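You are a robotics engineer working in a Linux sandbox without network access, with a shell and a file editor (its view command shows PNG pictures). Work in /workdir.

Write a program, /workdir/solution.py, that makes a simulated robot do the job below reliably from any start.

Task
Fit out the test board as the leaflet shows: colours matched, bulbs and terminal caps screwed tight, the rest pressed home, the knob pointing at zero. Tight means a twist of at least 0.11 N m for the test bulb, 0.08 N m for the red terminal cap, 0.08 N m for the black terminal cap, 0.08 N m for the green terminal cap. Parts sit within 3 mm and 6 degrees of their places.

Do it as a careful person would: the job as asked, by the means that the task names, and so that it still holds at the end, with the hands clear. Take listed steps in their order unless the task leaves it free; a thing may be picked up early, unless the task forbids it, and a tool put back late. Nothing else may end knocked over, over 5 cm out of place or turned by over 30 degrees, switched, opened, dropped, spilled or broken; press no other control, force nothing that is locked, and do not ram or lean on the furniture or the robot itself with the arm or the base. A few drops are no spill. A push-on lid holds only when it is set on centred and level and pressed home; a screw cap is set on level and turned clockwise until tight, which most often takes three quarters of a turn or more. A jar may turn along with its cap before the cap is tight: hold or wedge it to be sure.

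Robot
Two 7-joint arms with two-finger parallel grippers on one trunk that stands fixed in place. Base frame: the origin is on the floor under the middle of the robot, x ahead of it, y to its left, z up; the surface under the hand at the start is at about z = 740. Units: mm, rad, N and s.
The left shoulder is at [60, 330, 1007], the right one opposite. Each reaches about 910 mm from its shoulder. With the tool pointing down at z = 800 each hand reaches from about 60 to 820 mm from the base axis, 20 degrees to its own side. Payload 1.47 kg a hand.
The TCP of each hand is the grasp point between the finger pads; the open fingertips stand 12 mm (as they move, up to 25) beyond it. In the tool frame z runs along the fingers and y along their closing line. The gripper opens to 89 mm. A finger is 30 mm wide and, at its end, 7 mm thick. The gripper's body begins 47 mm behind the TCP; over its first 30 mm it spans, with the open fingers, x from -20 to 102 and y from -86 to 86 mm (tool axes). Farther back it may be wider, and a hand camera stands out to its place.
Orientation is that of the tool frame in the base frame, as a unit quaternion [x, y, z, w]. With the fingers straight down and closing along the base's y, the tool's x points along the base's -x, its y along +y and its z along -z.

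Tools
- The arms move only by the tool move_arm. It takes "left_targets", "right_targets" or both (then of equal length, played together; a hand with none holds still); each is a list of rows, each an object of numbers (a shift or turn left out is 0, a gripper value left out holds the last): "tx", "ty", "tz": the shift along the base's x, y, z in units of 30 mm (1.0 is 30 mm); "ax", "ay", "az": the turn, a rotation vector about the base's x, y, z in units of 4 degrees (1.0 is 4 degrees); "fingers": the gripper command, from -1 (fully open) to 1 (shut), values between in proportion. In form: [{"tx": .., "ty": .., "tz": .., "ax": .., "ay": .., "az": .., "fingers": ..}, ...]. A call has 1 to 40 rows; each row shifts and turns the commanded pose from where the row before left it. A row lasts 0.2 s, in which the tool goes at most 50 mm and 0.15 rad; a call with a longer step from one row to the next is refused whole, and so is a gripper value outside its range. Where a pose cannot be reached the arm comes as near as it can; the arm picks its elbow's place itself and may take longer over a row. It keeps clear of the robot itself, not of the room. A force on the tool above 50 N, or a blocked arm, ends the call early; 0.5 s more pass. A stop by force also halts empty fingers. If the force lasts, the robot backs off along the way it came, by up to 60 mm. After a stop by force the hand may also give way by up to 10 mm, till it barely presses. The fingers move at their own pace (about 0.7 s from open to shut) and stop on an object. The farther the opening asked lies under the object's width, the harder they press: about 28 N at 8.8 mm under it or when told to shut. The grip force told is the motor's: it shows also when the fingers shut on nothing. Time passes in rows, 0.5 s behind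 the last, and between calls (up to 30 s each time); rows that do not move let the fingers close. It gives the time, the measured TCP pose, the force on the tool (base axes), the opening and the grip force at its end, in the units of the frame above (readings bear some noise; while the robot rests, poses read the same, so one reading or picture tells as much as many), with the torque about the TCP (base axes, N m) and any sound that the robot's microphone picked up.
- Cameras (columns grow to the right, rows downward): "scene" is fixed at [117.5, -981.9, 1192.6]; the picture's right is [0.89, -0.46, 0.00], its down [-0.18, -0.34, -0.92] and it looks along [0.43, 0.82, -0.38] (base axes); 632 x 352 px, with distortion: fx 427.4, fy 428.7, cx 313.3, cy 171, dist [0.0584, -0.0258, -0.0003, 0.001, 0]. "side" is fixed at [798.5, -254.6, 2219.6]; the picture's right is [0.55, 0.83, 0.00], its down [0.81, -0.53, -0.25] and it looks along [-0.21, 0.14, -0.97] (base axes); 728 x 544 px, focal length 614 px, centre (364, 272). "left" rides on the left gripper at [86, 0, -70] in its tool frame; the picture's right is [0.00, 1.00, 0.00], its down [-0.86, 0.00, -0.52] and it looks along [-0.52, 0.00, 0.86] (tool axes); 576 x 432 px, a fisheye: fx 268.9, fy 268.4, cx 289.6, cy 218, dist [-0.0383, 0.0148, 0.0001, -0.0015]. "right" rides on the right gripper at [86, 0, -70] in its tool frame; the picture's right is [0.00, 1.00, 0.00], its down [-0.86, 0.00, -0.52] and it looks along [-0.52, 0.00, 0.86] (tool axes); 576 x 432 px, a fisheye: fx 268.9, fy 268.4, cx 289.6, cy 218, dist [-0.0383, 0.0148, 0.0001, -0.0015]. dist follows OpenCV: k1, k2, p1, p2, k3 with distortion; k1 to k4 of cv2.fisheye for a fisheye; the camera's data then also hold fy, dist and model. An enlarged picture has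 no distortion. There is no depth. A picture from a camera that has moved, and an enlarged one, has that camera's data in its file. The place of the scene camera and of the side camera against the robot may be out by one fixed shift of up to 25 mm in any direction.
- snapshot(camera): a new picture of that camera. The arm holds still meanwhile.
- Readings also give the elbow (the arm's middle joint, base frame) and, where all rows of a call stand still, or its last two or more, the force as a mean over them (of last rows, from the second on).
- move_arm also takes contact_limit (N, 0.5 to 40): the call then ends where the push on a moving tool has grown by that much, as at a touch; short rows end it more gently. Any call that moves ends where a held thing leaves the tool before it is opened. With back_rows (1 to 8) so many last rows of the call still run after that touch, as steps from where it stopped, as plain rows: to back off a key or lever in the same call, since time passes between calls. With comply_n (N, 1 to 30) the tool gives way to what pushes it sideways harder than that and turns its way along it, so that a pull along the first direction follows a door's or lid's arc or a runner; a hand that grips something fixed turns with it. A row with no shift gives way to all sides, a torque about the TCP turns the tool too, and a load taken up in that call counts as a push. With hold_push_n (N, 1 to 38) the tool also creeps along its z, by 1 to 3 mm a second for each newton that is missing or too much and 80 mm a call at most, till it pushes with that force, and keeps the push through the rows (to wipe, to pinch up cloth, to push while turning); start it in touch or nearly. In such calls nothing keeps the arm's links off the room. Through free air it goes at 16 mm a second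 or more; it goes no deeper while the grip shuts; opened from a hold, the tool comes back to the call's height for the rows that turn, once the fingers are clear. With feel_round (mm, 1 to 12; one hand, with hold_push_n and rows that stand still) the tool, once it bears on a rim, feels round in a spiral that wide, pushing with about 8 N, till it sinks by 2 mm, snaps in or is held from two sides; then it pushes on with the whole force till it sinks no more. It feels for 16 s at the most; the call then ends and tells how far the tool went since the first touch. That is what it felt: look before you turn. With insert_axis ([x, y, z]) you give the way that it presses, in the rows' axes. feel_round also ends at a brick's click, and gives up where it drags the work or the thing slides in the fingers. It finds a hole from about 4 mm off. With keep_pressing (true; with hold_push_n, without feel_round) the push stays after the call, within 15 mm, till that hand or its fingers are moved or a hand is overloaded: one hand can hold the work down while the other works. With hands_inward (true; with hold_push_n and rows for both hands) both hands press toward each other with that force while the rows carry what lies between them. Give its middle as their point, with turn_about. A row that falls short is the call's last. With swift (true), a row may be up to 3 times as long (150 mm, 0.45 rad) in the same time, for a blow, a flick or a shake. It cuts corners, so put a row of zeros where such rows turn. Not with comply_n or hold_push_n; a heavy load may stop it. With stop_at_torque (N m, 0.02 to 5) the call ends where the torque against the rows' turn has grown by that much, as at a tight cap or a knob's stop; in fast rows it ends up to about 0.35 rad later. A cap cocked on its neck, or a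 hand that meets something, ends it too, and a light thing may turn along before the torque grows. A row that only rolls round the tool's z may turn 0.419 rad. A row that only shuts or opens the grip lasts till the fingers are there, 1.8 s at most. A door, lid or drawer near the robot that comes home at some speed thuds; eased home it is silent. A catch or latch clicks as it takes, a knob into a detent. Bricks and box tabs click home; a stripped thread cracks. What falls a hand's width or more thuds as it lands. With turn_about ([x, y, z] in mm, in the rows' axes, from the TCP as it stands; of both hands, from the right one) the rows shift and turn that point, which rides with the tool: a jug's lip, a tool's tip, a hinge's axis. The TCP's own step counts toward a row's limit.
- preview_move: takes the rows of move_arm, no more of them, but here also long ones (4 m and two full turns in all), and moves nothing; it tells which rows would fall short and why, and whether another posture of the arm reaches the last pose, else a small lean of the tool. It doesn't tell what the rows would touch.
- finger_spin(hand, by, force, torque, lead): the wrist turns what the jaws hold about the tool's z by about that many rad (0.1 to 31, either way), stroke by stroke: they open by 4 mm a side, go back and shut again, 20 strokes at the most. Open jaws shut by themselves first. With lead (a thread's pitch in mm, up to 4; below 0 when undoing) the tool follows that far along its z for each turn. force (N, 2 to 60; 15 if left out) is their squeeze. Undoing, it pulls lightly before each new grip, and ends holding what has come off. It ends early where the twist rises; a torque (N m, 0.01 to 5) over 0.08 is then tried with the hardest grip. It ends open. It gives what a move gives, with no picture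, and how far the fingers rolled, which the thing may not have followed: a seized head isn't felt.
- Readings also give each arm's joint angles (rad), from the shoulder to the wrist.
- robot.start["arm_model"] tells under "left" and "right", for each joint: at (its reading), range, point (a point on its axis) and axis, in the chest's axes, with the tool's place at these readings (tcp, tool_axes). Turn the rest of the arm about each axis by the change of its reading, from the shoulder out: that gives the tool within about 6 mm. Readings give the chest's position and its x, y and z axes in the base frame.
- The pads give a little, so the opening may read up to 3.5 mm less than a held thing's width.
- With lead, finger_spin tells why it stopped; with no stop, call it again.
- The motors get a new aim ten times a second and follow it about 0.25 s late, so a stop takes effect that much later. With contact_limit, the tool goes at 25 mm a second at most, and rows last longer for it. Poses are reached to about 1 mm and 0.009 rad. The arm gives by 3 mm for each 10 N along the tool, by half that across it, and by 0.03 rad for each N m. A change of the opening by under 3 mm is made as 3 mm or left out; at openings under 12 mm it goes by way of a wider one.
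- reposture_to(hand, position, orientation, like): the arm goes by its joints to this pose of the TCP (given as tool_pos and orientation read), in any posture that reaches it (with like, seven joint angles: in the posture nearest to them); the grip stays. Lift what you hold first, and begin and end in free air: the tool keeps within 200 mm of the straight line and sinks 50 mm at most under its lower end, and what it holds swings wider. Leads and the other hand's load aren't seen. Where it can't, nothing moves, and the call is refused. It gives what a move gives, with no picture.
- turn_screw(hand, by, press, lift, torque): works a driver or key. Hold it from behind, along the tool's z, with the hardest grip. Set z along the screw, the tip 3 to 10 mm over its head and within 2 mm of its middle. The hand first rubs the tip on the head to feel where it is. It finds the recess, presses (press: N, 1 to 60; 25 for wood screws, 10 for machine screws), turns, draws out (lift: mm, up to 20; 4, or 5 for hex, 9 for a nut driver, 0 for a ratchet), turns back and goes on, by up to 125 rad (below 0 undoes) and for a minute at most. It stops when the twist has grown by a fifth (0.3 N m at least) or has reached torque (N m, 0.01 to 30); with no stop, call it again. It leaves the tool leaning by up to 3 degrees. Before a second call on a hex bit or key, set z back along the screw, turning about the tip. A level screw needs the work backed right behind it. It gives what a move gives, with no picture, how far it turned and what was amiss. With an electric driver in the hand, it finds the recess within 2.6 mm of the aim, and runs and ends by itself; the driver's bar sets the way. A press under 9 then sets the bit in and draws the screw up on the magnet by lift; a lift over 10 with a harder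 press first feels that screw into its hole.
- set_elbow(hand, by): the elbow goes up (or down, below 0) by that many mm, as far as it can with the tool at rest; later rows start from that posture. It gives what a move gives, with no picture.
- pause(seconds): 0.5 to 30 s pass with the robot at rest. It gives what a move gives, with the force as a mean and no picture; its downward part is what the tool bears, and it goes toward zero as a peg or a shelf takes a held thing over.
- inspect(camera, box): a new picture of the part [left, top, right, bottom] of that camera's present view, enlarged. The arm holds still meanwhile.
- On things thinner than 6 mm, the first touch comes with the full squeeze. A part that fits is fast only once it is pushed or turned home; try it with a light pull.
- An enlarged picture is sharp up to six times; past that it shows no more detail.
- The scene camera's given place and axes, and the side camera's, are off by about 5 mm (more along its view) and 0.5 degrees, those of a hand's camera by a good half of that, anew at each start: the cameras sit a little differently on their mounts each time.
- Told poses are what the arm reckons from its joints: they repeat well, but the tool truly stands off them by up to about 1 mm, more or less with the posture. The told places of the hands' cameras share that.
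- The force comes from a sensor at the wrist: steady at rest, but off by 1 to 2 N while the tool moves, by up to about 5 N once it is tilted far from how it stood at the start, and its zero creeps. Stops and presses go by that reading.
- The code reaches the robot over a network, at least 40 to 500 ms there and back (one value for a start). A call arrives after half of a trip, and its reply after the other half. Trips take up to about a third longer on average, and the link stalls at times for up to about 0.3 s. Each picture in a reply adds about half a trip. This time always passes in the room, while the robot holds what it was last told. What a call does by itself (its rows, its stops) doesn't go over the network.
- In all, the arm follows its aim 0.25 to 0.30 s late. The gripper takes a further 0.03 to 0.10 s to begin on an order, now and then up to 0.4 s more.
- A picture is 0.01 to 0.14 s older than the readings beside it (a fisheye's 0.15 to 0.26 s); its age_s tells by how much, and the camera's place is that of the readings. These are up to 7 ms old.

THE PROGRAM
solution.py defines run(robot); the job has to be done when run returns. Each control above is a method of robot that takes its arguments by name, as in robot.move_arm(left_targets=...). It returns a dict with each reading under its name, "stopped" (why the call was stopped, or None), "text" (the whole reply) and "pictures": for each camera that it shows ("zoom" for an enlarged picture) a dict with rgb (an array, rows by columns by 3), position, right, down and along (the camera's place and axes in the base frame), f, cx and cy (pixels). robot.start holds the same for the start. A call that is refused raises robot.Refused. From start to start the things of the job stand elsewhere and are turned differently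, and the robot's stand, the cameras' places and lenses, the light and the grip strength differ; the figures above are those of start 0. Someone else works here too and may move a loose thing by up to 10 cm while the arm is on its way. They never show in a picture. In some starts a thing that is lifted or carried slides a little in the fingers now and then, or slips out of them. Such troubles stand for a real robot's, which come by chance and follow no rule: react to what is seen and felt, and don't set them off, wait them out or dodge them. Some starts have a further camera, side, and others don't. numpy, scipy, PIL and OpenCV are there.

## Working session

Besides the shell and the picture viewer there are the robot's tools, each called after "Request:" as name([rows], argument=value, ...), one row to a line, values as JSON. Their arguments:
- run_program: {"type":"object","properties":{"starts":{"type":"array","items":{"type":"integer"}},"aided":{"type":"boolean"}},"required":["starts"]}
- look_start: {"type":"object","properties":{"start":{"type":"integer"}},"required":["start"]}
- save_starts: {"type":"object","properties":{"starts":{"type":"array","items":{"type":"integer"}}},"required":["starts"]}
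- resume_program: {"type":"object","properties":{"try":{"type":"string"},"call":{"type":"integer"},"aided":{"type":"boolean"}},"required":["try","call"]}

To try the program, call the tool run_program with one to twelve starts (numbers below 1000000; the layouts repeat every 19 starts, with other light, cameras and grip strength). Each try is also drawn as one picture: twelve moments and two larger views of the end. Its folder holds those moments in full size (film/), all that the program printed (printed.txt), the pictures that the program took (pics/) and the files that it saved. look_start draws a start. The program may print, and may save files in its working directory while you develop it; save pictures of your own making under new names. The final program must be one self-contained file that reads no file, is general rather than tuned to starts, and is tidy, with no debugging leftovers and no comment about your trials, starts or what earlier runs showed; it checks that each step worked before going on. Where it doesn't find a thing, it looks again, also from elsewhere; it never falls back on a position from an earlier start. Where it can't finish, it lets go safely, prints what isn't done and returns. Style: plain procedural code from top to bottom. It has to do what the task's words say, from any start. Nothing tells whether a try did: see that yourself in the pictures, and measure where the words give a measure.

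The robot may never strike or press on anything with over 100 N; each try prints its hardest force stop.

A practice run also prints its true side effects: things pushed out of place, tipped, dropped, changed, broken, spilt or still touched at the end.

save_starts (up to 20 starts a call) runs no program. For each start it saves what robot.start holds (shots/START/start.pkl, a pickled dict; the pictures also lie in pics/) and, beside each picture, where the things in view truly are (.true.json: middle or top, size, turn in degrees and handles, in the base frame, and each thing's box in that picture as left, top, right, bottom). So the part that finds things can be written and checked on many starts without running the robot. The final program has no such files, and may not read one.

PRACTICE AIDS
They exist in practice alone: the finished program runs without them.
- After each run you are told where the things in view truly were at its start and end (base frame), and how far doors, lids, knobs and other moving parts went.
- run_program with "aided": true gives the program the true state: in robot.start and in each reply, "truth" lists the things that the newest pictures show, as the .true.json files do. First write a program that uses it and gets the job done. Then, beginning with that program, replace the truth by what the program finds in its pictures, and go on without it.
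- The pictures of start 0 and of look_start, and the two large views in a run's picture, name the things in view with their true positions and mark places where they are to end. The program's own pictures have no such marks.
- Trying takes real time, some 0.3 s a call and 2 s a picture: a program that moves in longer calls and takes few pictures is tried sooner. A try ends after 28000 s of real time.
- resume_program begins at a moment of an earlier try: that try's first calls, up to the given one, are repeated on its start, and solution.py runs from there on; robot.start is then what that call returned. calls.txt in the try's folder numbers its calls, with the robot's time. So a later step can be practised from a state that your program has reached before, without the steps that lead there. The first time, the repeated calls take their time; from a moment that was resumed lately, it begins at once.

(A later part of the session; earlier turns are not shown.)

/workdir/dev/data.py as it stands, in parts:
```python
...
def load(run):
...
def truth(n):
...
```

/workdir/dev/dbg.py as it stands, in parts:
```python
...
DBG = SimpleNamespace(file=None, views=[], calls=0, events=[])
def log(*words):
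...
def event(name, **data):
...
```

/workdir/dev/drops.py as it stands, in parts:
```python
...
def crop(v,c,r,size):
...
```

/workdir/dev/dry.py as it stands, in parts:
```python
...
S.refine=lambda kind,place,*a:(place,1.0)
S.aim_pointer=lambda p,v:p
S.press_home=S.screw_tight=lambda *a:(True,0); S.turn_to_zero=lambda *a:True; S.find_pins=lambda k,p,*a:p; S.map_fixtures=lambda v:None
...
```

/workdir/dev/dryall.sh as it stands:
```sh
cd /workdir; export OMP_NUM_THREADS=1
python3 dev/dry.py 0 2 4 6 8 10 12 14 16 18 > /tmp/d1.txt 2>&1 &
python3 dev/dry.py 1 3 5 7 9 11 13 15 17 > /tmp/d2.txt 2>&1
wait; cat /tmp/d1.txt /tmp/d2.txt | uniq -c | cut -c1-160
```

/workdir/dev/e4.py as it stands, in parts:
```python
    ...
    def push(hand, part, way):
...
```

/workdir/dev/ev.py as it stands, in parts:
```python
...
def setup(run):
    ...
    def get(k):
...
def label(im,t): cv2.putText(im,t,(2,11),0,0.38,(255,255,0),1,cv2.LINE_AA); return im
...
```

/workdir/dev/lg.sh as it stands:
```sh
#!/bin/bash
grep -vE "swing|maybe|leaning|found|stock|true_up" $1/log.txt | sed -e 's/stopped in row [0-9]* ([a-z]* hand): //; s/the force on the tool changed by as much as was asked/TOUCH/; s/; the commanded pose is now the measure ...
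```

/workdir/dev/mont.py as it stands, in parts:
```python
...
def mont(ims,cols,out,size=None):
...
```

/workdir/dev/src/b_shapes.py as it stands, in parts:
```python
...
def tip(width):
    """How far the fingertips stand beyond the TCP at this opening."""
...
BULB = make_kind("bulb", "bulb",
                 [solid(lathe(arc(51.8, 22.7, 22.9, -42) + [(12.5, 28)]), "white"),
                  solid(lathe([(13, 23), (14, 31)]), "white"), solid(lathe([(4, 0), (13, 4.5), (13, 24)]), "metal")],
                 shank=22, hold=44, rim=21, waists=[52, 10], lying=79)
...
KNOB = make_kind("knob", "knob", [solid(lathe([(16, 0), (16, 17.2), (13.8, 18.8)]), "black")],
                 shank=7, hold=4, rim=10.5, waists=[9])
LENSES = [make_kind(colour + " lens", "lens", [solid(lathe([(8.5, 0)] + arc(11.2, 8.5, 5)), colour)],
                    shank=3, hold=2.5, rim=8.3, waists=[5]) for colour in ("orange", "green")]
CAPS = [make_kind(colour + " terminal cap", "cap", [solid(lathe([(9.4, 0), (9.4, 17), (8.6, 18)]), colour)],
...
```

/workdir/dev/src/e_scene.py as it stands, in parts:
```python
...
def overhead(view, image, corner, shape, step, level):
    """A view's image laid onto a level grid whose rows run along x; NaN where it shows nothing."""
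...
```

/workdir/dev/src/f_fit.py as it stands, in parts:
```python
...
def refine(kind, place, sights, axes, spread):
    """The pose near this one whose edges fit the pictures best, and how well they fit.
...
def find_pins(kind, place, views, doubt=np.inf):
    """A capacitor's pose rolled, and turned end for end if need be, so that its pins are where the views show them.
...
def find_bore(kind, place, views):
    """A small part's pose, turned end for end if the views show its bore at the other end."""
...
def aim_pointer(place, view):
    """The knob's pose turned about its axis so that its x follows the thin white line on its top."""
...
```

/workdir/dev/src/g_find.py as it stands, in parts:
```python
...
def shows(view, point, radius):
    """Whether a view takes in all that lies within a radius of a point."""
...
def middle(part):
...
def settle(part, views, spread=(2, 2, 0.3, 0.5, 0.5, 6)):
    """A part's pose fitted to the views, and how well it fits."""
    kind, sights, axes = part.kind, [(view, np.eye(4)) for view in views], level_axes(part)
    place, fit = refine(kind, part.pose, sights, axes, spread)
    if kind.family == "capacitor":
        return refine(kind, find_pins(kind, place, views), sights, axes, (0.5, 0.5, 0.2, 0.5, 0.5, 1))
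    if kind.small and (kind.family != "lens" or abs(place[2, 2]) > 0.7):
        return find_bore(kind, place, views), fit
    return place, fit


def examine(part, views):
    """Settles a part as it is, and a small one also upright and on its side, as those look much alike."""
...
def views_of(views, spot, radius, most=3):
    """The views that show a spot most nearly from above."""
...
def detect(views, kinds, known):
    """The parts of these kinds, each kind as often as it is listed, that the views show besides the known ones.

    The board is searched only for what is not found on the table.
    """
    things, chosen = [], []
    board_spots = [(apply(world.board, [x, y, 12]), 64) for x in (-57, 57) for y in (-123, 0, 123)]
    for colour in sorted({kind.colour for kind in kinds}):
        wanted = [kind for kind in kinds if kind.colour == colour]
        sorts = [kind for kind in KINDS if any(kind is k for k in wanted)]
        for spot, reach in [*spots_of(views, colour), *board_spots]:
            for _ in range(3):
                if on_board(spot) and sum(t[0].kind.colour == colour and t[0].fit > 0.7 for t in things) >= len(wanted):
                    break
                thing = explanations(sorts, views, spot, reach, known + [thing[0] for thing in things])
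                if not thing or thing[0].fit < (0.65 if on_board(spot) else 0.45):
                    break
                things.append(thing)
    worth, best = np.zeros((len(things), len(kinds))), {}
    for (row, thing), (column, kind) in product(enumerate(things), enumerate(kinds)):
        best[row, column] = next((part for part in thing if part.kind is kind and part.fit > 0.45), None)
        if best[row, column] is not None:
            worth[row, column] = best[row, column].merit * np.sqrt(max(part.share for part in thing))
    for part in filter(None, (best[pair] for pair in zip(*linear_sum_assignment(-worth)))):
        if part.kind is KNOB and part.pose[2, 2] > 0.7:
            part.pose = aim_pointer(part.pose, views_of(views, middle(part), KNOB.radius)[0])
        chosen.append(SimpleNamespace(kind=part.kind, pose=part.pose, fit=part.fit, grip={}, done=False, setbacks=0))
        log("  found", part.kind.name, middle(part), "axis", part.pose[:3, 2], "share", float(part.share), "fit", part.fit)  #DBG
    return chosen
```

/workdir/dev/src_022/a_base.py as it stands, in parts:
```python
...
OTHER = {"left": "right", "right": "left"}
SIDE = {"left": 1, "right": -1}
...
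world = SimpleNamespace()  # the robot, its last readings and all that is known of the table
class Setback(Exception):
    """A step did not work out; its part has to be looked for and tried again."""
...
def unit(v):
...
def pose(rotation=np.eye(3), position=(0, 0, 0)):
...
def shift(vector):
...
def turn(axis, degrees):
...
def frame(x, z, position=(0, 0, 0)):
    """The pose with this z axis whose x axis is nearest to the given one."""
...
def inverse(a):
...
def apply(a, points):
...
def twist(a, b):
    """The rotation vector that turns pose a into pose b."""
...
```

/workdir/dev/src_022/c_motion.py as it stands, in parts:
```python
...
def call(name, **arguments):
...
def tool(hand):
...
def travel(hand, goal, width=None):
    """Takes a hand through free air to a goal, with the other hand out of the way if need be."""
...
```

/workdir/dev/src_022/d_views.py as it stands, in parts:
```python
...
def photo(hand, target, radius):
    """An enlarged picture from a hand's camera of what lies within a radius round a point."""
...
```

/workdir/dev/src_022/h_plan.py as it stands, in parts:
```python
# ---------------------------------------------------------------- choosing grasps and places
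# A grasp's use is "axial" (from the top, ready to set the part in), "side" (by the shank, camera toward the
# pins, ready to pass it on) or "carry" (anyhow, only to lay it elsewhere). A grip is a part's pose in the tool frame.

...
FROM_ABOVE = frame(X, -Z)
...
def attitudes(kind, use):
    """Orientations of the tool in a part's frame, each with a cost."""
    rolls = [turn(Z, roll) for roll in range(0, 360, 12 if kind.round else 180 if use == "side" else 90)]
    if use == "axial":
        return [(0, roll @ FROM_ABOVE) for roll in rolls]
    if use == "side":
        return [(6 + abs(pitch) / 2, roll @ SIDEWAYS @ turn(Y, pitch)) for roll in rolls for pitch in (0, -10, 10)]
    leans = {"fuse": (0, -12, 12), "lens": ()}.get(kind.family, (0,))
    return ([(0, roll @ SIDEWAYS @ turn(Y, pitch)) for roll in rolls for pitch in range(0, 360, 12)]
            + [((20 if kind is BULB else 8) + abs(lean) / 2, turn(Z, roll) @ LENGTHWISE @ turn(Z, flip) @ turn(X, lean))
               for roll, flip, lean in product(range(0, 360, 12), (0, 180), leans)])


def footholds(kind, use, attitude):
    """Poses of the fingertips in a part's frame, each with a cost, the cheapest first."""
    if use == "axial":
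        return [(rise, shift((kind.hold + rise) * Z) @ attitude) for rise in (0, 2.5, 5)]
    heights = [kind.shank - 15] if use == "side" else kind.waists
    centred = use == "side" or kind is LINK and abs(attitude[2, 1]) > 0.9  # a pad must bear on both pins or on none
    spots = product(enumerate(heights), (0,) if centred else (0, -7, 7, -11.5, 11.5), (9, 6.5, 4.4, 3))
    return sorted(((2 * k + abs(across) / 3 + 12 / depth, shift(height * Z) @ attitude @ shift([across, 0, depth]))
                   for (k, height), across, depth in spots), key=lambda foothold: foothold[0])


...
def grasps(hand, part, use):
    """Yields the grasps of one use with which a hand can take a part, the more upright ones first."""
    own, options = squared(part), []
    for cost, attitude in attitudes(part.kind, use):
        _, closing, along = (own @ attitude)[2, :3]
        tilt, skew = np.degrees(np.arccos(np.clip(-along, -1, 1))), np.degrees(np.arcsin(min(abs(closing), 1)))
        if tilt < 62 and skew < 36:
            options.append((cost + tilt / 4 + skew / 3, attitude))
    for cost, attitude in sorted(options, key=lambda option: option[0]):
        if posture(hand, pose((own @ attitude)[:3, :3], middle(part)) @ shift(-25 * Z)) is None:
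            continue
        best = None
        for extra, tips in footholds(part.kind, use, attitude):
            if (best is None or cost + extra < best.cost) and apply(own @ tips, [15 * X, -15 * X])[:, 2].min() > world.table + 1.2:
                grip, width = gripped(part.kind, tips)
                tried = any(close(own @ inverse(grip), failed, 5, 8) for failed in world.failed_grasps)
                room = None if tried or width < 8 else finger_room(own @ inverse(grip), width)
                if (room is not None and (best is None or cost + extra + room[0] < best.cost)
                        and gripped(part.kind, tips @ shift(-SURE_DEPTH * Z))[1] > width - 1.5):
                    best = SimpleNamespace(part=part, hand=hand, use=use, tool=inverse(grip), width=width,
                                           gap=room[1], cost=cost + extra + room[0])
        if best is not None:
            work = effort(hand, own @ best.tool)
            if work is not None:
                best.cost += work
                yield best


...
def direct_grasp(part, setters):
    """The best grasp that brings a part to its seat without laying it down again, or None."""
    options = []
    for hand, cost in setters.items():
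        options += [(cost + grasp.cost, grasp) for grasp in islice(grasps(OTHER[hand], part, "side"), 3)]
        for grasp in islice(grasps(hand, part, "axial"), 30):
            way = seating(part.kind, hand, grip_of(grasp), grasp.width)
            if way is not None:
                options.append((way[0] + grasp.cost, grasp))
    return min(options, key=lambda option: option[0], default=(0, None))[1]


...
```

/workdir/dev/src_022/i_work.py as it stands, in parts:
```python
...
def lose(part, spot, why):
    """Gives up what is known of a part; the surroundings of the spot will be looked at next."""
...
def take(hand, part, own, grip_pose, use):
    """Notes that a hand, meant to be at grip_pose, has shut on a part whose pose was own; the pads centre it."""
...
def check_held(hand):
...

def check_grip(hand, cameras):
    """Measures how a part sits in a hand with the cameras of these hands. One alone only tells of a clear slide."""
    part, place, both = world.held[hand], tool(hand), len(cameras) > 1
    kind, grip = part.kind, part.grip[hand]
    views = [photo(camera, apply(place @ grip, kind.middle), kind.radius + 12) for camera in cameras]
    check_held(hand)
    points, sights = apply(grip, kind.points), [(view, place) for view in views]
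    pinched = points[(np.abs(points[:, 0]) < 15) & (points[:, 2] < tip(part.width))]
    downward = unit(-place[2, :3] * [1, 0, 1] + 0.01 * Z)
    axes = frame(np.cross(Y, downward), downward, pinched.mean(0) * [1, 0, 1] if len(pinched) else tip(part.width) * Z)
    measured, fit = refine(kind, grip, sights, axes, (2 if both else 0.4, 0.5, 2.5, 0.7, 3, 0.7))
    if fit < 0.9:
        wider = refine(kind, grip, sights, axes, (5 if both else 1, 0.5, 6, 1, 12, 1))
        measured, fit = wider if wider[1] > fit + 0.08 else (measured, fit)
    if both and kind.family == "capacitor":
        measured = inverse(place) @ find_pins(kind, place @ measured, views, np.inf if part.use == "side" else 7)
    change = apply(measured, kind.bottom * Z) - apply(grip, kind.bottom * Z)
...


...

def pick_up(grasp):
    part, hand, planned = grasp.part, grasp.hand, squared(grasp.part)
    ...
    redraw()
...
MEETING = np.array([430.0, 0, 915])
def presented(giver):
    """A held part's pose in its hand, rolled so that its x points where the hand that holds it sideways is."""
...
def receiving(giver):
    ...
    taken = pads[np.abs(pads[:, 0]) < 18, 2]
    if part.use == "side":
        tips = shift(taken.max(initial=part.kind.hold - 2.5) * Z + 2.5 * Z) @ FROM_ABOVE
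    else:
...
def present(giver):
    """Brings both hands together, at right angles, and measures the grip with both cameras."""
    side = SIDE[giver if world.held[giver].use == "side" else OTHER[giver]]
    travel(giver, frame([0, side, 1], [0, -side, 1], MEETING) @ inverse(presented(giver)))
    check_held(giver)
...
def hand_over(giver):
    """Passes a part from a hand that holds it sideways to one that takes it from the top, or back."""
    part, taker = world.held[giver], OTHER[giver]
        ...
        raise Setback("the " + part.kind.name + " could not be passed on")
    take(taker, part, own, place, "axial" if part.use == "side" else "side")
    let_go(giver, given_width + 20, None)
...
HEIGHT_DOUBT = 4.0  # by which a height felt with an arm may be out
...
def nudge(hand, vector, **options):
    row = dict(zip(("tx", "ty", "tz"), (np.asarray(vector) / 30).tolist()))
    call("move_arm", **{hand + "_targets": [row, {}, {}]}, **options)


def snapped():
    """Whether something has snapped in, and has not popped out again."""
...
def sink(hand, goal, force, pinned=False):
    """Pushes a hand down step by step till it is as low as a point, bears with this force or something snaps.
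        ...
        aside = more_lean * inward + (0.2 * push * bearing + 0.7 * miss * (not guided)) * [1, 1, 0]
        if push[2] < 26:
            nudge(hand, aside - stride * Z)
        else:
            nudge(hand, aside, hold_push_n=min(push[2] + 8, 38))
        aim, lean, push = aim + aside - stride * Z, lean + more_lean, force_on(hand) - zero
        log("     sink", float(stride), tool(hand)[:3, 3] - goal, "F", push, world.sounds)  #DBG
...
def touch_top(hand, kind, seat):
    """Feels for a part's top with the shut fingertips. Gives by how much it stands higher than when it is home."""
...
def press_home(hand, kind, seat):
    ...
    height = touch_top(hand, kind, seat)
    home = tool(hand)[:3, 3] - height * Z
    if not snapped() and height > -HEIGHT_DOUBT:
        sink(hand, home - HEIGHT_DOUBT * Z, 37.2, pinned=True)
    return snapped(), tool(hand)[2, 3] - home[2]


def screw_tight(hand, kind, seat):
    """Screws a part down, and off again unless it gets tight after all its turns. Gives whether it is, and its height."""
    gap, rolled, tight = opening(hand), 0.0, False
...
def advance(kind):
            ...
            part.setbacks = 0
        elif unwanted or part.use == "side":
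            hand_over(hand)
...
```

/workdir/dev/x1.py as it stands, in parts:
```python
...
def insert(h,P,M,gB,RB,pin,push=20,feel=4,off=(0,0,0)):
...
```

View /workdir/pics/a.png

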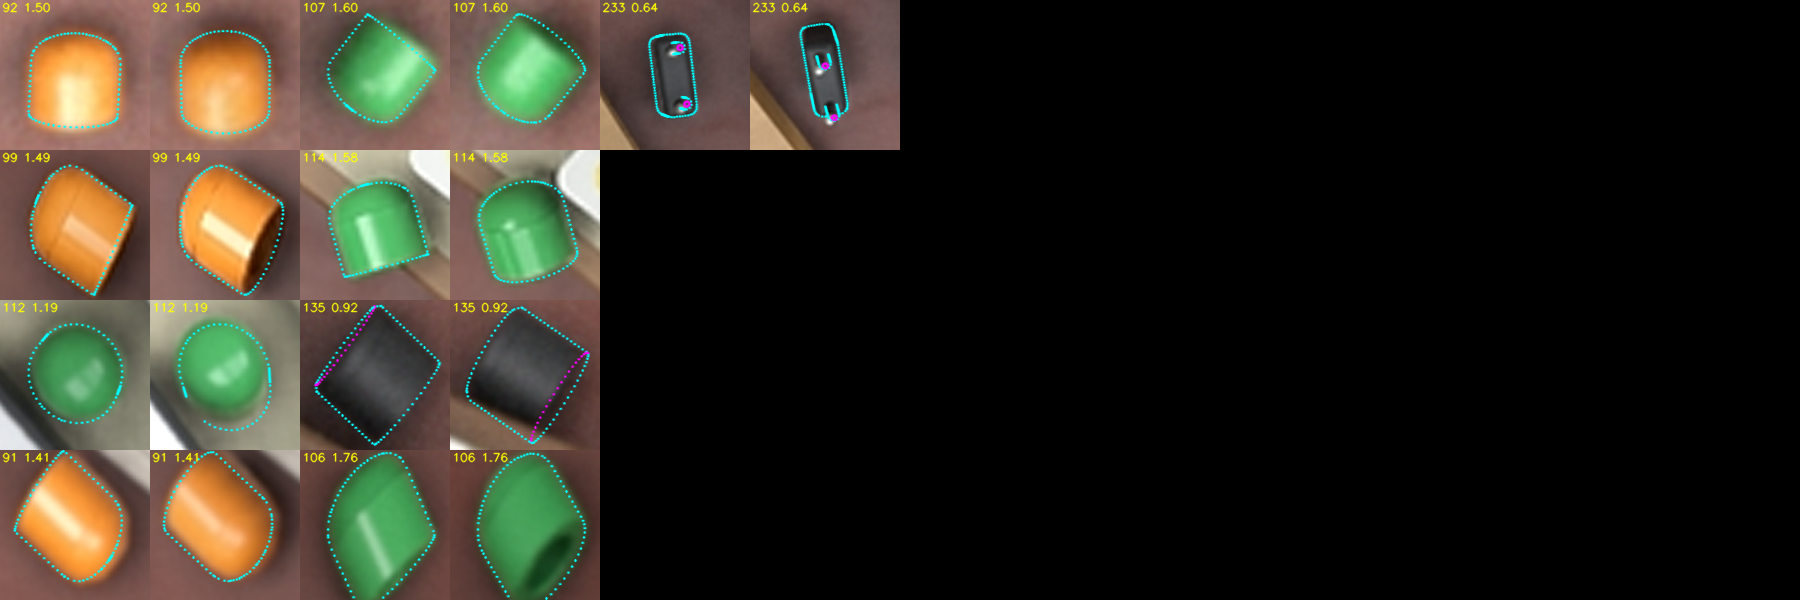

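```bash
cd /workdir; grep -hE "grip .* 2 fit" runs/02[23]_*/log.txt | sed -E 's/.*grip (.*) (left|right) 2 fit ([0-9.]+).*/\3 \1/' | sort -n | head -24 | paste - - - - - -; echo; grep -hE "grip .* 1 fit" runs/02[23]_*/log.txt | sed -E 's/.*grip (.*) (left|right) 1 fit ([0-9.]+).*/\3 \1/' | sort -n | head -30 | paste - - - - - -; grep -n -B22 -A3 "not fast" runs/023_start5/log.txt | head -60 | cut -c1-220
```

```text
0.35 black capacitor	0.40 black capacitor	0.47 link	0.50 bulb	0.54 bulb	0.55 knob
0.57 knob	0.61 bulb	0.65 black capacitor	0.65 black capacitor	0.65 bulb	0.65 bulb
0.66 black capacitor	0.66 bulb	0.66 bulb	0.66 yellow capacitor	0.67 black capacitor	0.67 bulb
0.67 bulb	0.68 black capacitor	0.68 black capacitor	0.68 bulb	0.68 bulb	0.69 bulb

0.45 link	0.48 link	0.48 link	0.49 link	0.50 link	0.51 bulb
0.52 bulb	0.52 link	0.52 link	0.53 bulb	0.53 bulb	0.54 black terminal cap
0.54 link	0.54 link	0.54 link	0.54 link	0.54 link	0.55 link
0.55 link	0.55 link	0.57 link	0.57 red terminal cap	0.58 bulb	0.58 link
0.59 black terminal cap	0.59 bulb	0.59 knob	0.60 knob	0.60 link	0.61 bulb
371-[395 838]      sink 4.00 [-0.1   0.23  9.35] F [-1.6 -0.4 10.9] []
372-[396 840]      sink 2.63 [-0.4   0.03  9.05] F [-0.3 -0.1 13. ] []
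373-[397 841]      eased [0.1  0.33 9.15] F [1.5 1.2 0.3] []
374-[398 842]      sink 2.50 [0.1  0.1  9.15] F [-1.6 -1.3  3.2] []
375-[399 843]      sink 4.00 [-0.4  -0.2   9.15] F [-0.5 -0.5  7.5] []
376-[400 845]      sink 4.00 [-0.6  -0.4   9.05] F [-0.9 -0.8 12.5] []
377-[401 846]      sink 4.00 [-1.   -0.5   7.65] F [-0.7 -1.  15.9] []
378-[402 847]      sink 4.00 [-1.2  -0.8   7.25] F [-1.5 -0.7 20.4] []
379-[403 848]      sink 4.00 [-1.   -0.7   6.45] F [-2.2 -1.6 24.8] []
380-[404 850]      eased [-0.5  -0.1   6.65] F [1.8 1.3 0. ] []
381-[405 850]   grip blue capacitor right 1 fit 0.98 foot moved [ 0.19  0.11 -0.36] turned [0.03 0.21 0.03] 
382-[405 850]   sits 4.15 (np.float64(0.4299066890871675), np.float64(0.5326349473913604))
383-[409 857]    > move_arm right {'contact_limit': 4} [531.6  31.2 865.9] F [0.9, -0.2, -0.7] w 0.00 stopped in row 12 (right hand): the force on the tool changed by as much as was asked
384-[409 857]   touch at 3.17 []
385-[410 858]      sink 4.00 [-0.9   0.    7.37] F [-0.2 -0.2  5.1] []
386-[411 859]      sink 4.00 [-0.1  -0.4   7.17] F [-0.9 -0.5 10.1] []
387-[412 860]      sink 4.00 [-0.3  -0.6   7.17] F [-0.9 -0.5 14.9] []
388-[413 862]      sink 4.00 [-0.4  -0.3   7.07] F [-1.5 -0.8 20. ] []
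389-[414 863]      sink 4.00 [-0.1  -0.2   6.97] F [-1.5 -1.6 24.9] []
390-[415 864]    > move_arm right {} [530.6  31.1 862.3] F [0.8, -0.1, 0.3] w 0.00 heard: snap | stopped in row 2 (right hand): the force on the tool passed its limit at 50 N (the readings are from after the stop); the c
391-[415 864]      sink 4.00 [-1.   -0.1   3.57] F [-0.1  0.1  1. ] ['snap']
392-[416 865]      eased [ 3.5   4.4  23.77] F [-0.1  0.4 -0.3] ['snap']
393:[417 867] SETBACK the blue capacitor is not fast in its seat
394-[417 867] PICK blue capacitor right axial [531.01  31.26 827.24] cost 0.01 z [ 0.  0. -1.] w 29.82 47.82
395-[418 868] swing right [531.01  31.25 923.52] dq [ 0.05 -0.01 -0.06 -0.    0.04  0.03  0.91]
396-[420 870]     pins [ 0.   -0.78] -90 -90
```

```bash
cd /workdir; python3 - <<'E'
p='dev/src/h_plan.py'; s=open(p).read()
s=s.replace('''# A grasp's use is "axial" (from the top, ready to set the part in), "side" (by the shank, camera toward the
# pins, ready to pass it on) or "carry" (anyhow, only to lay it elsewhere). A grip is a part's pose in the tool frame.''',
'''# A grasp's use is "axial" (from the top, ready to set the part in), "side" or "foot" (by the shank, across or along
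# it, ready to pass it on) or "carry" (anyhow, only to lay it elsewhere). A grip is a part's pose in the tool frame.''')
s=s.replace('''range(0, 360, 12 if kind.round else 180 if use == "side" else 90)]
    if use == "axial":
        return [(0, roll @ FROM_ABOVE) for roll in rolls]
''','''range(0, 360, 12 if kind.round else 180 if use in ("side", "foot") else 90)]
    if use == "axial":
        return [(0, roll @ FROM_ABOVE) for roll in rolls]
    if use == "foot":
        return [(8, roll) for roll in rolls]
''')
s=s.replace('''    heights = [kind.shank - 15] if''','''    if use == "foot":
        return [(0, shift(kind.shank * Z) @ attitude)]
    heights = [kind.shank - 15] if''')
s=s.replace('''for grasp in islice(grasps(OTHER[hand], part, "side"), 3)]''','''for use in ("side", "foot")
                    for grasp in islice(grasps(OTHER[hand], part, use), 3)]''')
s=s.replace("failed, 5, 8)","failed, 8, 15)")
open(p,'w').write(s)
p='dev/src/b_shapes.py'; s=open(p).read()
s=s.replace("shank=3, hold=2.5, rim=8.3","shank=4, hold=2.5, rim=8.3")
open(p,'w').write(s)
p='dev/src/g_find.py'; s=open(p).read()
s=s.replace('''        return find_bore(kind, place, views), fit
    return place, fit
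''','''        place = find_bore(kind, place, views)
    return aim_pointer(place, views[0]) if kind is KNOB and place[2, 2] > 0.7 and views else place, fit
''')
s=s.replace('''        if part.kind is KNOB and part.pose[2, 2] > 0.7:
            part.pose = aim_pointer(part.pose, views_of(views, middle(part), KNOB.radius)[0])
''','')
open(p,'w').write(s)
p='dev/src/i_work.py'; s=open(p).read()
a=s.index('def check_grip'); b=s.index('def pick_up')
s=s[:a]+'''def along_pads(grip, measured, pivot):
    """Of a measured change of grip, only what the pads allow: a slide along them and a swivel between them."""
    slide = (apply(measured @ inverse(grip), pivot) - pivot) * [1, 0, 1]
    return shift(pivot + slide) @ turn(Y, np.degrees(twist(grip, measured)[1])) @ shift(-pivot) @ grip


def check_grip(hand, cameras):
    """Measures how a part sits in a hand with the cameras of these hands. One alone only tells of a clear slide."""
    part, place, both = world.held[hand], tool(hand), len(cameras) > 1
    kind, grip = part.kind, part.grip[hand]
    views = [photo(camera, apply(place @ grip, kind.middle), kind.radius + 12) for camera in cameras]
    check_held(hand)
    points, sights = apply(grip, kind.points), [(view, place) for view in views]
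    pinched = points[(np.abs(points[:, 0]) < 15) & (points[:, 2] < tip(part.width))]
    downward = unit(-place[2, :3] * [1, 0, 1] + 0.01 * Z)
    axes = frame(np.cross(Y, downward), downward, pinched.mean(0) * [1, 0, 1] if len(pinched) else tip(part.width) * Z)
    measured, fit = refine(kind, grip, sights, axes, (2 if both else 0.4, 0.5, 2.5, 0.7, 3, 0.7))
    if fit < 0.9:
        wider = refine(kind, grip, sights, axes, (5 if both else 1, 0.5, 6, 1, 12, 1))
        measured, fit = wider if wider[1] > fit + 0.08 else (measured, fit)
    if not both:
        measured = along_pads(grip, measured, axes[:3, 3])
    elif kind.family == "capacitor":
        measured = inverse(place) @ find_pins(kind, place @ measured, views, 7 if part.use == "axial" else np.inf)
    if kind.small and kind.family != "lens":
        measured = inverse(place) @ find_bore(kind, place @ measured, views)
    change = apply(measured, kind.bottom * Z) - apply(grip, kind.bottom * Z)
    slid = np.linalg.norm(change) > 2 or measured[:3, 2] @ grip[:3, 2] < np.cos(np.radians(6))
    log("  grip", kind.name, hand, len(cameras), "fit", fit, "foot moved", change, "turned", np.degrees(twist(grip, measured)), "SLID" * bool(slid))  #DBG
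    event("grip", kind=kind.name, views=[v.number for v in views], before=tool(hand) @ grip, pose=tool(hand) @ measured, fit=fit)  #DBG
    clear = fit > (0.42 if kind is BULB else 0.5)
    if clear and (both or slid):
        part.grip[hand] = measured
    if both and not clear or part.grip[hand][:3, 2] @ grip[:3, 2] < 0:
        part.use = "carry"
        raise Setback("the " + kind.name + " is not held as it should be")
    if kind is KNOB and part.use == "axial":
        part.grip[hand] = inverse(place) @ aim_pointer(place @ part.grip[hand], views[0])


def recognise(part, view):
    """Checks in a close view that a part lies where it was, and corrects its pose."""
    place, fit = examine(part, [view])
    log("  hover", part.kind.name, "fit", part.fit, fit, "moved", apply(place, part.kind.middle) - middle(part), np.degrees(twist(part.pose, place)))  #DBG
    event("hover", kind=part.kind.name, views=[view.number], before=part.pose, pose=place, fit=fit)  #DBG
    if fit < 0.55:
        lose(part, middle(part), "is not where it was")
    part.pose = place


'''+s[b:]
s=s.replace('''    if part.use == "side":
        tips = shift(taken.max''','''    if part.use != "axial":
        tips = shift(taken.max''')
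s=s.replace('''    """Brings both hands together, at right angles, and measures the grip with both cameras."""
    side = SIDE[giver if world.held[giver].use == "side" else OTHER[giver]]
    travel(giver, frame([0, side, 1], [0, -side, 1], MEETING) @ inverse(presented(giver)))''','''    """Brings both hands together, at right angles or face to face, and measures the grip with both cameras."""
    use = world.held[giver].use
    side, rise = SIDE[OTHER[giver] if use == "axial" else giver], int(use != "foot")
    travel(giver, frame([0, side * rise, 1], [0, -side, rise], MEETING) @ inverse(presented(giver)))''')
s=s.replace('''"""Passes a part from a hand that holds it sideways to one that takes it from the top, or back."""''','''"""Passes a part from a hand that holds it by the shank to one that takes it from the top, or back."""''')
s=s.replace('''take(taker, part, own, place, "axial" if part.use == "side" else "side")''','''take(taker, part, own, place, "side" if part.use == "axial" else "axial")''')
s=s.replace('''elif unwanted or part.use == "side":''','''elif unwanted or part.use != "axial":''')
s=s.replace('''    call("move_arm", **{hand + "_targets": [row, {}, {}]}, **options)
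''','''    return call("move_arm", **{hand + "_targets": [row, {}, {}]}, **options)["stopped"]
''')
s=s.replace('''        if push[2] < 26:
            nudge(hand, aside - stride * Z)
        else:
            nudge(hand, aside, hold_push_n=min(push[2] + 8, 38))
''','''        if nudge(hand, aside - stride * Z) if push[2] < 26 else nudge(hand, aside, hold_push_n=min(push[2] + 8, 38)):
            return  # stopped, and so eased already
''')
s=s.replace('''    home = tool(hand)[:3, 3] - height * Z
    if not snapped() and height > -HEIGHT_DOUBT:
        sink(hand, home - HEIGHT_DOUBT * Z, 37.2, pinned=True)
    return snapped(), tool(hand)[2, 3] - home[2]
''','''    home = tool(hand)[:3, 3] - height * Z
    if not snapped() and height > -HEIGHT_DOUBT:
        sink(hand, home - HEIGHT_DOUBT * Z, 37.2, pinned=True)
        height = tool(hand)[2, 3] - home[2]
        if snapped() and height > HEIGHT_DOUBT:
            height = touch_top(hand, kind, seat)
    return snapped(), height
''')
open(p,'w').write(s)
E
export OMP_NUM_THREADS=1; python3 dev/build.py; grep -h "hold_push_n" runs/02[23]_*/log.txt | grep -v feel_round | sed -E 's/.*w [0-9.]+ //' | sed -E 's/[0-9.-]+/N/g' | sort | uniq -c | sort -rn | cut -c1-250 | head; bash dev/lg.sh runs/022_start52 | sed -n 1,50p
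```

```text
2222 lines
     10 heard: snap
      7 
[50 65] table 296.00 996.00 -652.00 544.00 leaflet [ 733.33 -180. 764.24 232. ] racks [array([517.19, 282.77, 282.01, 164.39]), array([ 700.19, -333.21, 103.63, 140.71])]
[70 102] table 294.00 996.00 -656.00 546.00 leaflet [ 735.13 -182. 763.56 234. ] racks [array([516.29, 284.06, 284.12, 166.59]), array([ 700.16, -334.13, 103.65, 138.94])]
[70 102] pins [ 0. -1.28] -90 -90
[70 102] pins [ 0. -1.14] -90 -90
[70 102] pins [ 8.62 -2.73] -2 -2
[70 102] pins [-2.53 8.44] 8 0
[70 102] pins [ 8.75 -2.77] 0 0
[70 102] pins [14.95 -1.48] -88 -88
[70 102] pins [-1.29 14.95] -8 0
[70 102] pins [15.21 -1.22] 0 0
[70 102] pins [ 7.24 -2.44] -2 -2
[70 102] pins [-2.53 7.33] -26 -2
[70 102] pins [ 7.12 -2.44] 2 2
[70 102] PICK black capacitor left axial [659.13 261.14 774.28] cost 0.15 z [-0. 0. -1.] w 24.83 42.83
[73 135] pins [0. 1.92] -90 -28
[73 135] hover black capacitor fit 0.52 0.08 moved [ 1.42 -0.24 8.94] [ 41.63 -175.04 -1.03]
[73 135] SETBACK the black capacitor is not where it was
[80 142] pins [ 0. -3.17] -90 -90
[80 142] pins [ 0. -3.69] -90 -90
[80 142] PICK black capacitor left axial [659.31 306.12 774.5 ] cost 3.94 z [ 0.01 -0. -1. ] w 24.86 36.86
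[83 153] pins [ 0. -1.01] -90 -90
[83 153] hover black capacitor fit 0.74 0.80 moved [0.32 0.71 0.13] [ 0.01 -0.1 -90.53]
[84 158] left {cl5} [659.5 306.8 804.1] F [0.1, 0.0, -0.2] w 37.20 
[86 162] PASS black capacitor left axial
[91 168] pins [-0.51 -2.47] -54 0
[91 168] grip black capacitor left 2 fit 0.40 foot moved [-15.91 0.17 -1.44] turned [ -0.27 -27.82 -0.23] SLID
[92 174] right {cl5} [429. -10.1 932.2] F [-0.2, 0.2, 1.3] w 43.20 
[95 178] SETBACK the black capacitor could not be passed on
[95 178] PASS black capacitor left axial
[99 181] pins [-1.01 0.26] -32 0
[99 181] grip black capacitor left 2 fit 0.35 foot moved [-17.9 -0.33 -3.05] turned [ 0.33 -11.89 0.12] SLID
[100 187] right {cl5} [430.1 -10.5 931.7] F [-0.4, 0.3, 1.4] w 42.80 
[102 189] left {} [429.7 34.6 948.4] F [-0.2, -0.1, 0.1] w 44.80 the held thing left the tool
[103 192] left {} [429.2 83.7 998.5] F [0.1, 0.1, 0.4] w 44.80 heard: thud, thud, thud, thud
[105 192] SETBACK the black capacitor slipped out of the fingers
[113 204] pins [-4.33 -1.47] -30 34
[113 204] pins [-1.4 -5.68] -34 -34
[113 204] pins [ 4.82 -3.09] 0 0
[113 204] pins [ 7.83 -5.01] -26 -26
[113 204] pins [-5.01 7.7 ] 30 -26
[113 204] pins [ 8.18 -4.61] 2 2
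[113 204] pins [ 7.69 -3.4 ] -26 -26
[113 204] pins [-3.13 7.57] -86 -26
[113 204] pins [ 8.82 -3.51] 10 10
[164 280] table 294.00 992.74 -656.00 546.00 leaflet [ 734.1 -184. 763.1 234. ] racks [array([ 700.14, -335.18, 103.65, 140.86])]
[164 280] pins [ 5.93 -3.15] 0 0
[164 280] pins [11.28 -2.86] -2 -2
[164 280] pins [14.16 1.9 ] -6 -6
[164 280] PICK fuse right carry [ 561.03 -314.1 751.72] cost 21.07 z [-0.04 -0.09 -0.99] w 54.00 72.00
[167 292] hover fuse fit 1.09 1.30 moved [ 0.14 -0.47 0.43] [ 0.1 -0.01 0.14]
```

```bash
cd /workdir; export OMP_NUM_THREADS=1; L0=""; L1=""; for n in 0 2 6 ; do L0="$L0 runs/012_start$n"; done; for n in 4 8 10 12 14 16 18; do L0="$L0 runs/013_start$n"; done; for n in 1 3 5 7 9; do L1="$L1 runs/012_start$n"; done; for n in 11 13 15 17; do L1="$L1 runs/013_start$n"; done; echo "cd /workdir; export OMP_NUM_THREADS=1; python3 dev/evaldet.py $L0 > /tmp/e0.txt 2>&1 & python3 dev/evaldet.py $L1 > /tmp/e1.txt 2>&1; wait; cat /tmp/e0.txt /tmp/e1.txt" > dev/evalall.sh; cp dev/scene*.pkl /tmp/; timeout 570 bash dev/evalall.sh
```

```text
0 18 52 median [-0.2  0.9  0.4] bad [] minfit []
2 18 53 median [-0.2 -0.   0.4] bad [] minfit []
6 18 36 median [-0.5 -0.8  0.1] bad [] minfit []
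4 18 52 median [-0.1 -0.2 -0.3] bad [('fuse', [1.1, -0.5, -2.5])] minfit []
8 18 47 median [-1.   0.1 -0. ] bad [('yellow capacitor', [-0.9, -1.0, 2.8]), ('link', [-2.5, 0.3, 3.4])] minfit []
10 18 45 median [-0.1 -0.6  0.4] bad [] minfit []
12 18 45 median [ 0.1 -0.1 -0.2] bad [] minfit []
14 18 46 median [0.2 0.2 0.1] bad [('black capacitor', [-2.9, 6.0, -1.6])] minfit [('black capacitor', 0.57)]
16 18 42 median [-0.4  0.2  0.1] bad [] minfit []
18 18 43 median [ 0.4 -0.4  0.2] bad [] minfit []
1 18 46 median [0.3 0.  0.4] bad [] minfit []
3 18 32 median [ 0.3 -0.2 -0. ] bad [] minfit []
5 18 38 median [-0.  -0.1 -0.1] bad [('yellow capacitor', [-0.0, 0.4, 2.5])] minfit []
7 18 45 median [1.1 0.8 0.1] bad [('bulb', [-1.2, 2.4, 0.8])] minfit []
9 18 33 median [0.1 0.6 0.6] bad [] minfit []
11 18 45 median [ 1.3 -0.1 -0.6] bad [] minfit []
13 18 34 median [0.1 0.1 0.1] bad [] minfit []
15 18 35 median [ 0.2 -0.1  0.2] bad [] minfit []
17 18 35 median [ 0.  -0.3  0.3] bad [('fuse', [-0.6, 0.6, 2.6])] minfit []
```

```bash
cd /workdir; export OMP_NUM_THREADS=1; sed -i 's/S.aim_pointer=lambda p,v:p/S.aim_pointer=S.find_bore=lambda *a:a[-2]; S.examine=lambda p,v:(p.pose,1.0)/' dev/dry.py; (bash dev/dryall.sh > /tmp/dryall.txt 2>&1 &); python3 - <<'E'
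import sys; sys.path.insert(0,'dev')
from drops import *
run='runs/022_start52'; get=setup(run); V=load(run); get=setup(run)
ims=[]
for k in range(len(V)):
    if V[k].call>91: break
    v=get(k); c=np.array([655.,285,765])
    if S.shows(v,c,30) : ims.append(label(crop(v,c,95,290),f'{k} call {v.call}'))
mont(ims,6,'pics/a.png')
for o in truth(14): print(o['name'],o['centre'],o.get('size'),o.get('turn'))
E
grep -E "table|PICK black|hover black" runs/0{13_start14,16_start33,19_start33}/log.txt | cut -c1-250 | head -20
```

```text
test bulb [718.0, 431.0, 759.0] [45.0, 45.0, 75.0] None
test bulb [679.0, 300.0, 758.0] [45.0, 45.0, 75.0] None
fuse carrier [652.0, -396.0, 754.0] [24.0, 54.0, 36.0] None
fuse carrier [561.0, -314.0, 752.0] [24.0, 54.0, 36.0] None
black capacitor [661.0, 256.0, 776.0] [25.0, 25.0, 55.0] None
shorting link [518.0, 167.0, 746.0] [12.0, 29.0, 34.0] None
yellow capacitor [382.0, -159.0, 753.0] [27.0, 27.0, 59.0] None
shorting link [680.0, 175.0, 746.0] [12.0, 29.0, 34.0] None
blue capacitor [415.0, 161.0, 755.0] [30.0, 30.0, 61.0] None
shorting link [333.0, 246.0, 746.0] [12.0, 29.0, 34.0] None
red capacitor [358.0, 79.0, 756.0] [32.0, 32.0, 65.0] None
shorting link [395.0, 420.0, 746.0] [12.0, 29.0, 34.0] None
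regulator knob [561.0, -407.0, 749.0] [32.0, 32.0, 19.0] None
orange lens [608.0, -517.0, 748.0] [17.0, 17.0, 16.0] None
green lens [472.0, -593.0, 748.0] [17.0, 17.0, 16.0] None
red terminal cap [476.0, -266.0, 749.0] [19.0, 19.0, 18.0] None
runs/013_start14/log.txt:[50 78] table 294.00 994.00 -654.00 544.00 leaflet [ 733.21 -188.    764.01  232.  ] racks [array([516.99, 283.21, 284.01, 168.05]), array([ 698.18, -338.29,  102.  ,  138.  ])]
runs/013_start14/log.txt:[70 118] table 296.00 994.00 -654.00 544.00 leaflet [ 735.18 -184.    764.08  232.  ] racks [array([516.83, 284.42, 284.02, 167.09]), array([ 700.46, -333.06,  103.2 ,  137.62])]
runs/016_start33/log.txt:[50 67] table 296.00 996.00 -658.00 542.00 leaflet [ 738.38 -186.    762.07  228.  ] racks [array([517.09, 280.98, 284.63, 165.63]), array([ 700.76, -335.82,  104.52,  139.07])]
runs/016_start33/log.txt:[70 105] table 296.00 994.00 -654.00 544.00 leaflet [ 734.86 -184.    764.21  232.  ] racks [array([516.53, 283.19, 285.36, 168.22]), array([ 699.73, -333.74,  103.39,  137.52])]
runs/016_start33/log.txt:[973 1864] PICK black terminal cap right axial [ 619.79 -312.55  748.93] cost 0.18 z [ 0.01  0.   -1.  ] w 18.70 36.70
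runs/016_start33/log.txt:[976 1870]   hover black terminal cap fit 1.03 1.06 moved [-0.66 -0.29 -0.16] [ 0.05 -0.12  0.07]
```

View /workdir/pics/a.png

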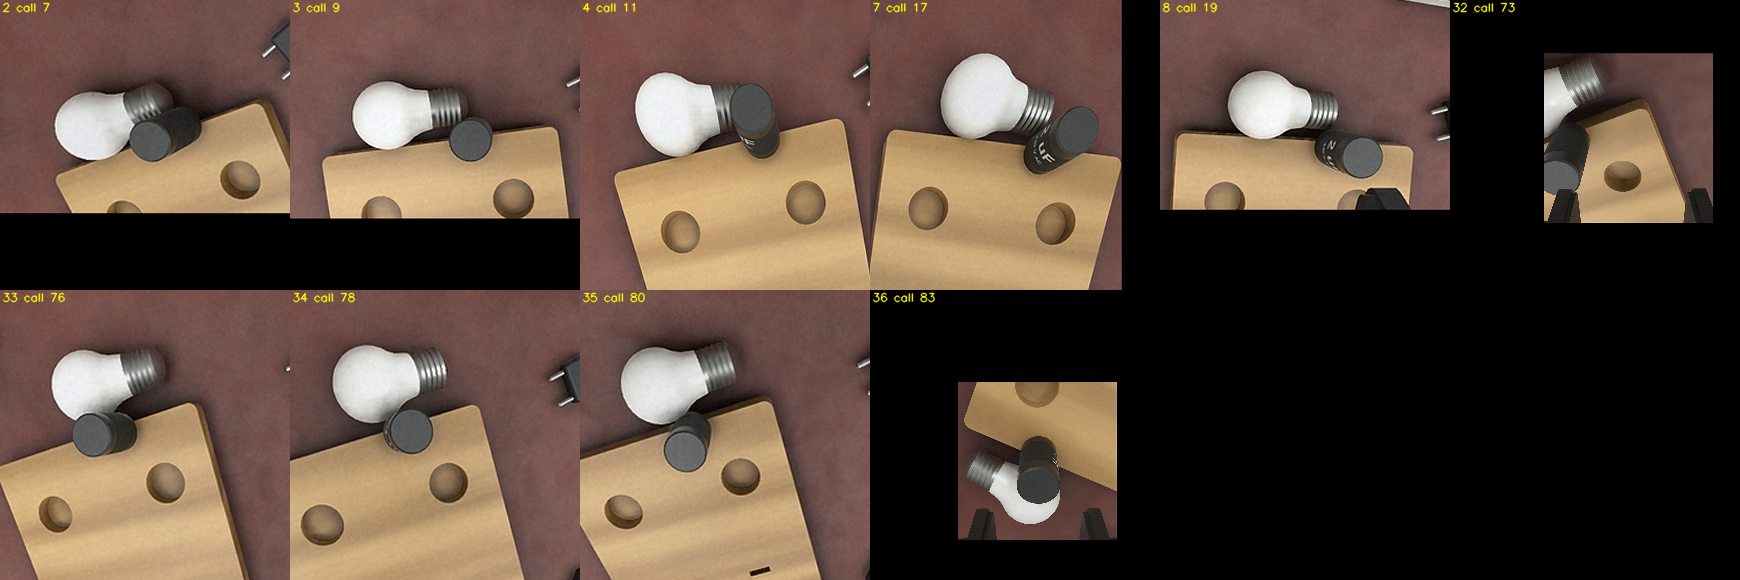

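```bash
cd /workdir; ls runs/019_start33 runs/011_start14 | head -30; bash dev/lg.sh runs/019_start33 | grep -v pins | head -30; cat runs/019_start33/printed.txt | head; bash dev/lg.sh runs/016_start33 | grep -v pins | grep -E "table|black cap" | head -20
```

```text
runs/011_start14:
calls.txt
film
film.png
log.txt
pics
printed.txt
solution.py
views.pkl

runs/019_start33:
calls.txt
film
film.png
log.txt
printed.txt
solution.py
views.pkl
from [-0.01  1.01 -0.09  0.89 -0.1   1.33 -1.04] to [ 0.75 -0.05 -0.24  2.37  1.13  0.73  1.23]
whole it found no way there; nothing moved
0.25 None [-0.01 -0.    0.02  0.   -0.02 -0.01  0.01] [702.6 244.7 863.7]
0.5 None [ 0.01  0.   -0.01 -0.    0.    0.    0.  ] [631.4 121.  901.4]
0.75 None [-0.06 -0.    0.06  0.   -0.02 -0.01  0.01] [538.2  41.4 927.3]
1.0 None [-0.17  0.01  0.16 -0.    0.01  0.01 -0.01] [432.3   8.3 930.5]
back it found no way there; nothing moved [ 0.59 -1.05  0.01  1.48  1.24 -0.59  2.25]
cpu 1
[50 67] table 296.00 996.00 -658.00 542.00 leaflet [ 738.38 -186. 762.07 228. ] racks [array([517.09, 280.98, 284.63, 165.63]), array([ 700.76, -335.82, 104.52, 139.07])]
[70 105] table 296.00 994.00 -654.00 544.00 leaflet [ 734.86 -184. 764.21 232. ] racks [array([516.53, 283.19, 285.36, 168.22]), array([ 699.73, -333.74, 103.39, 137.52])]
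```

```bash
cd /workdir; export OMP_NUM_THREADS=1; python3 - <<'E'
import sys; sys.path.insert(0,'dev')
from drops import *
run='runs/022_start52'; V=load(run); get=setup(run)
ims=[]
for ks in ([1,2,3,4],[5,6,7,8],[33,34,35]):
    corner=np.array([330.,130]); shape=(420,330); im=np.zeros(shape+(3,),np.uint8)
    for k in ks:
        a=S.overhead(get(k),get(k).rgb,corner,shape,1,756); m=np.isfinite(a[...,0]); im[m]=a[m]
    for t in range(20,420,50): cv2.line(im,(0,t),(330,t),(0,255,255),1)
    for t in range(20,330,50): cv2.line(im,(t,0),(t,420),(0,255,255),1)
    ims.append(np.ascontiguousarray(im[::-1,::-1]))
cv2.imwrite('pics/a.png',np.hstack(ims)[...,::-1])
E
```

```text
(no output)
```

View /workdir/pics/a.png

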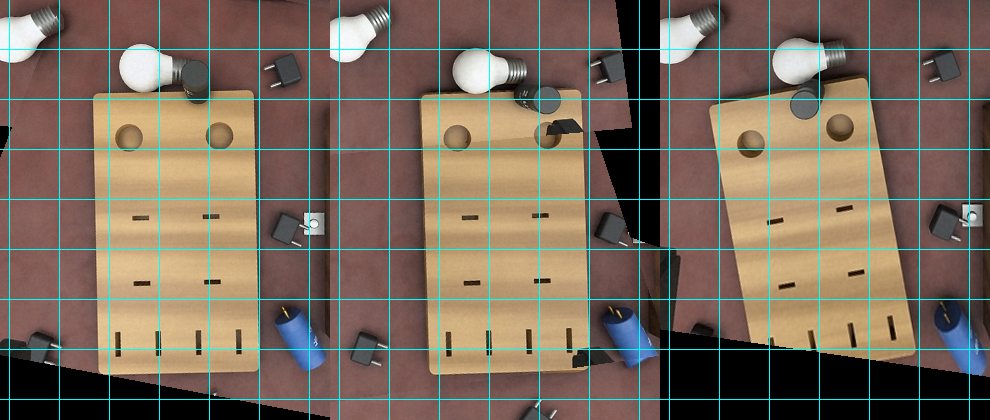

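```bash
cd /workdir; sleep 200; cat /tmp/dryall.txt; python3 - <<'E'
import pickle,numpy as np
for n in range(19):
    d=pickle.load(open(f'/workdir/dev/scene{n}.pkl','rb'))
    print(n,[(a,p[:3,3].round().tolist(),round(p[2,2],2)) for a,p in d['parts'] if (p[2,2]>0.45)!=(a.split()[-1] in('knob','lens','cap'))])
E
```

```text
0 []
1 []
2 []
3 [('bulb', [610.0, 185.0, 745.0], np.float64(1.0))]
4 []
5 []
6 [('bulb', [560.0, 325.0, 745.0], np.float64(1.0))]
7 [('bulb', [660.0, 386.0, 745.0], np.float64(1.0))]
8 []
9 [('bulb', [710.0, 186.0, 745.0], np.float64(1.0))]
10 [('bulb', [510.0, 325.0, 745.0], np.float64(1.0))]
11 []
12 []
13 [('bulb', [660.0, 276.0, 745.0], np.float64(1.0))]
14 [('black capacitor', [658.0, 262.0, 756.0], np.float64(1.0))]
15 []
16 []
17 []
18 [('bulb', [712.0, 419.0, 747.0], np.float64(0.99)), ('bulb', [710.0, 336.0, 745.0], np.float64(1.0))]
```

```bash
cd /workdir; cat /tmp/dryall.txt /tmp/d1.txt /tmp/d2.txt | cut -c1-170; pgrep -fa dry.py; grep -n "def fetch" -A12 dev/src/i_work.py
```

```text
      1 0 calls 314 time 786 cpu 29 []
      1 2 calls 342 time 863 cpu 57 []
      1 4 calls 349 time 886 cpu 34 []
      1 6 calls 309 time 782 cpu 49 []
      1 Setback: the link had to be dragged free
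      1 8 calls 334 time 851 cpu 38 []
      1 10 calls 338 time 857 cpu 72 []
      1 Setback: the link had to be dragged free
      1 12 calls 363 time 926 cpu 30 []
      1 14 calls 361 time 918 cpu 30 []
      1 16 calls 313 time 792 cpu 27 []
      1 Setback: the link had to be dragged free
      1 18 calls 358 time 905 cpu 52 []
      1 1 calls 349 time 886 cpu 33 []
      1 3 calls 307 time 776 cpu 30 []
      1 5 calls 331 time 851 cpu 36 []
      1 7 calls 326 time 832 cpu 33 []
      1 Setback: the link had to be dragged free
      1 9 calls 350 time 882 cpu 34 []
      1 11 calls 353 time 906 cpu 78 []
      1 13 calls 301 time 753 cpu 25 []
      1 15 calls 340 time 860 cpu 74 []
      2 Setback: the link had to be dragged free
      1 17 calls 347 time 886 cpu 29 []
0 calls 314 time 786 cpu 29 []
2 calls 342 time 863 cpu 57 []
4 calls 349 time 886 cpu 34 []
6 calls 309 time 782 cpu 49 []
Setback: the link had to be dragged free
8 calls 334 time 851 cpu 38 []
10 calls 338 time 857 cpu 72 []
Setback: the link had to be dragged free
12 calls 363 time 926 cpu 30 []
14 calls 361 time 918 cpu 30 []
16 calls 313 time 792 cpu 27 []
Setback: the link had to be dragged free
18 calls 358 time 905 cpu 52 []
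1 calls 349 time 886 cpu 33 []
3 calls 307 time 776 cpu 30 []
5 calls 331 time 851 cpu 36 []
7 calls 326 time 832 cpu 33 []
Setback: the link had to be dragged free
9 calls 350 time 882 cpu 34 []
11 calls 353 time 906 cpu 78 []
13 calls 301 time 753 cpu 25 []
15 calls 340 time 860 cpu 74 []
Setback: the link had to be dragged free
Setback: the link had to be dragged free
17 calls 347 time 886 cpu 29 []
419:def fetch(kind):
420-    """Picks up a part of this kind, or clears the way for that."""
421-    grasp = choose_grasp(kind)
422-    if grasp is None:
423-        part = loose_parts(kind)[0]
424-        lose(part, middle(part), "cannot be reached")
425-    grasp.part.shown = False
426-    (drag if grasp.use == "drag" else pick_up)(grasp)
427-
428-
429-def advance(kind):
430-    """Takes the next step toward having a part of this kind in its seat. Gives whether it is there."""
431-    hand = holding_hand()
```

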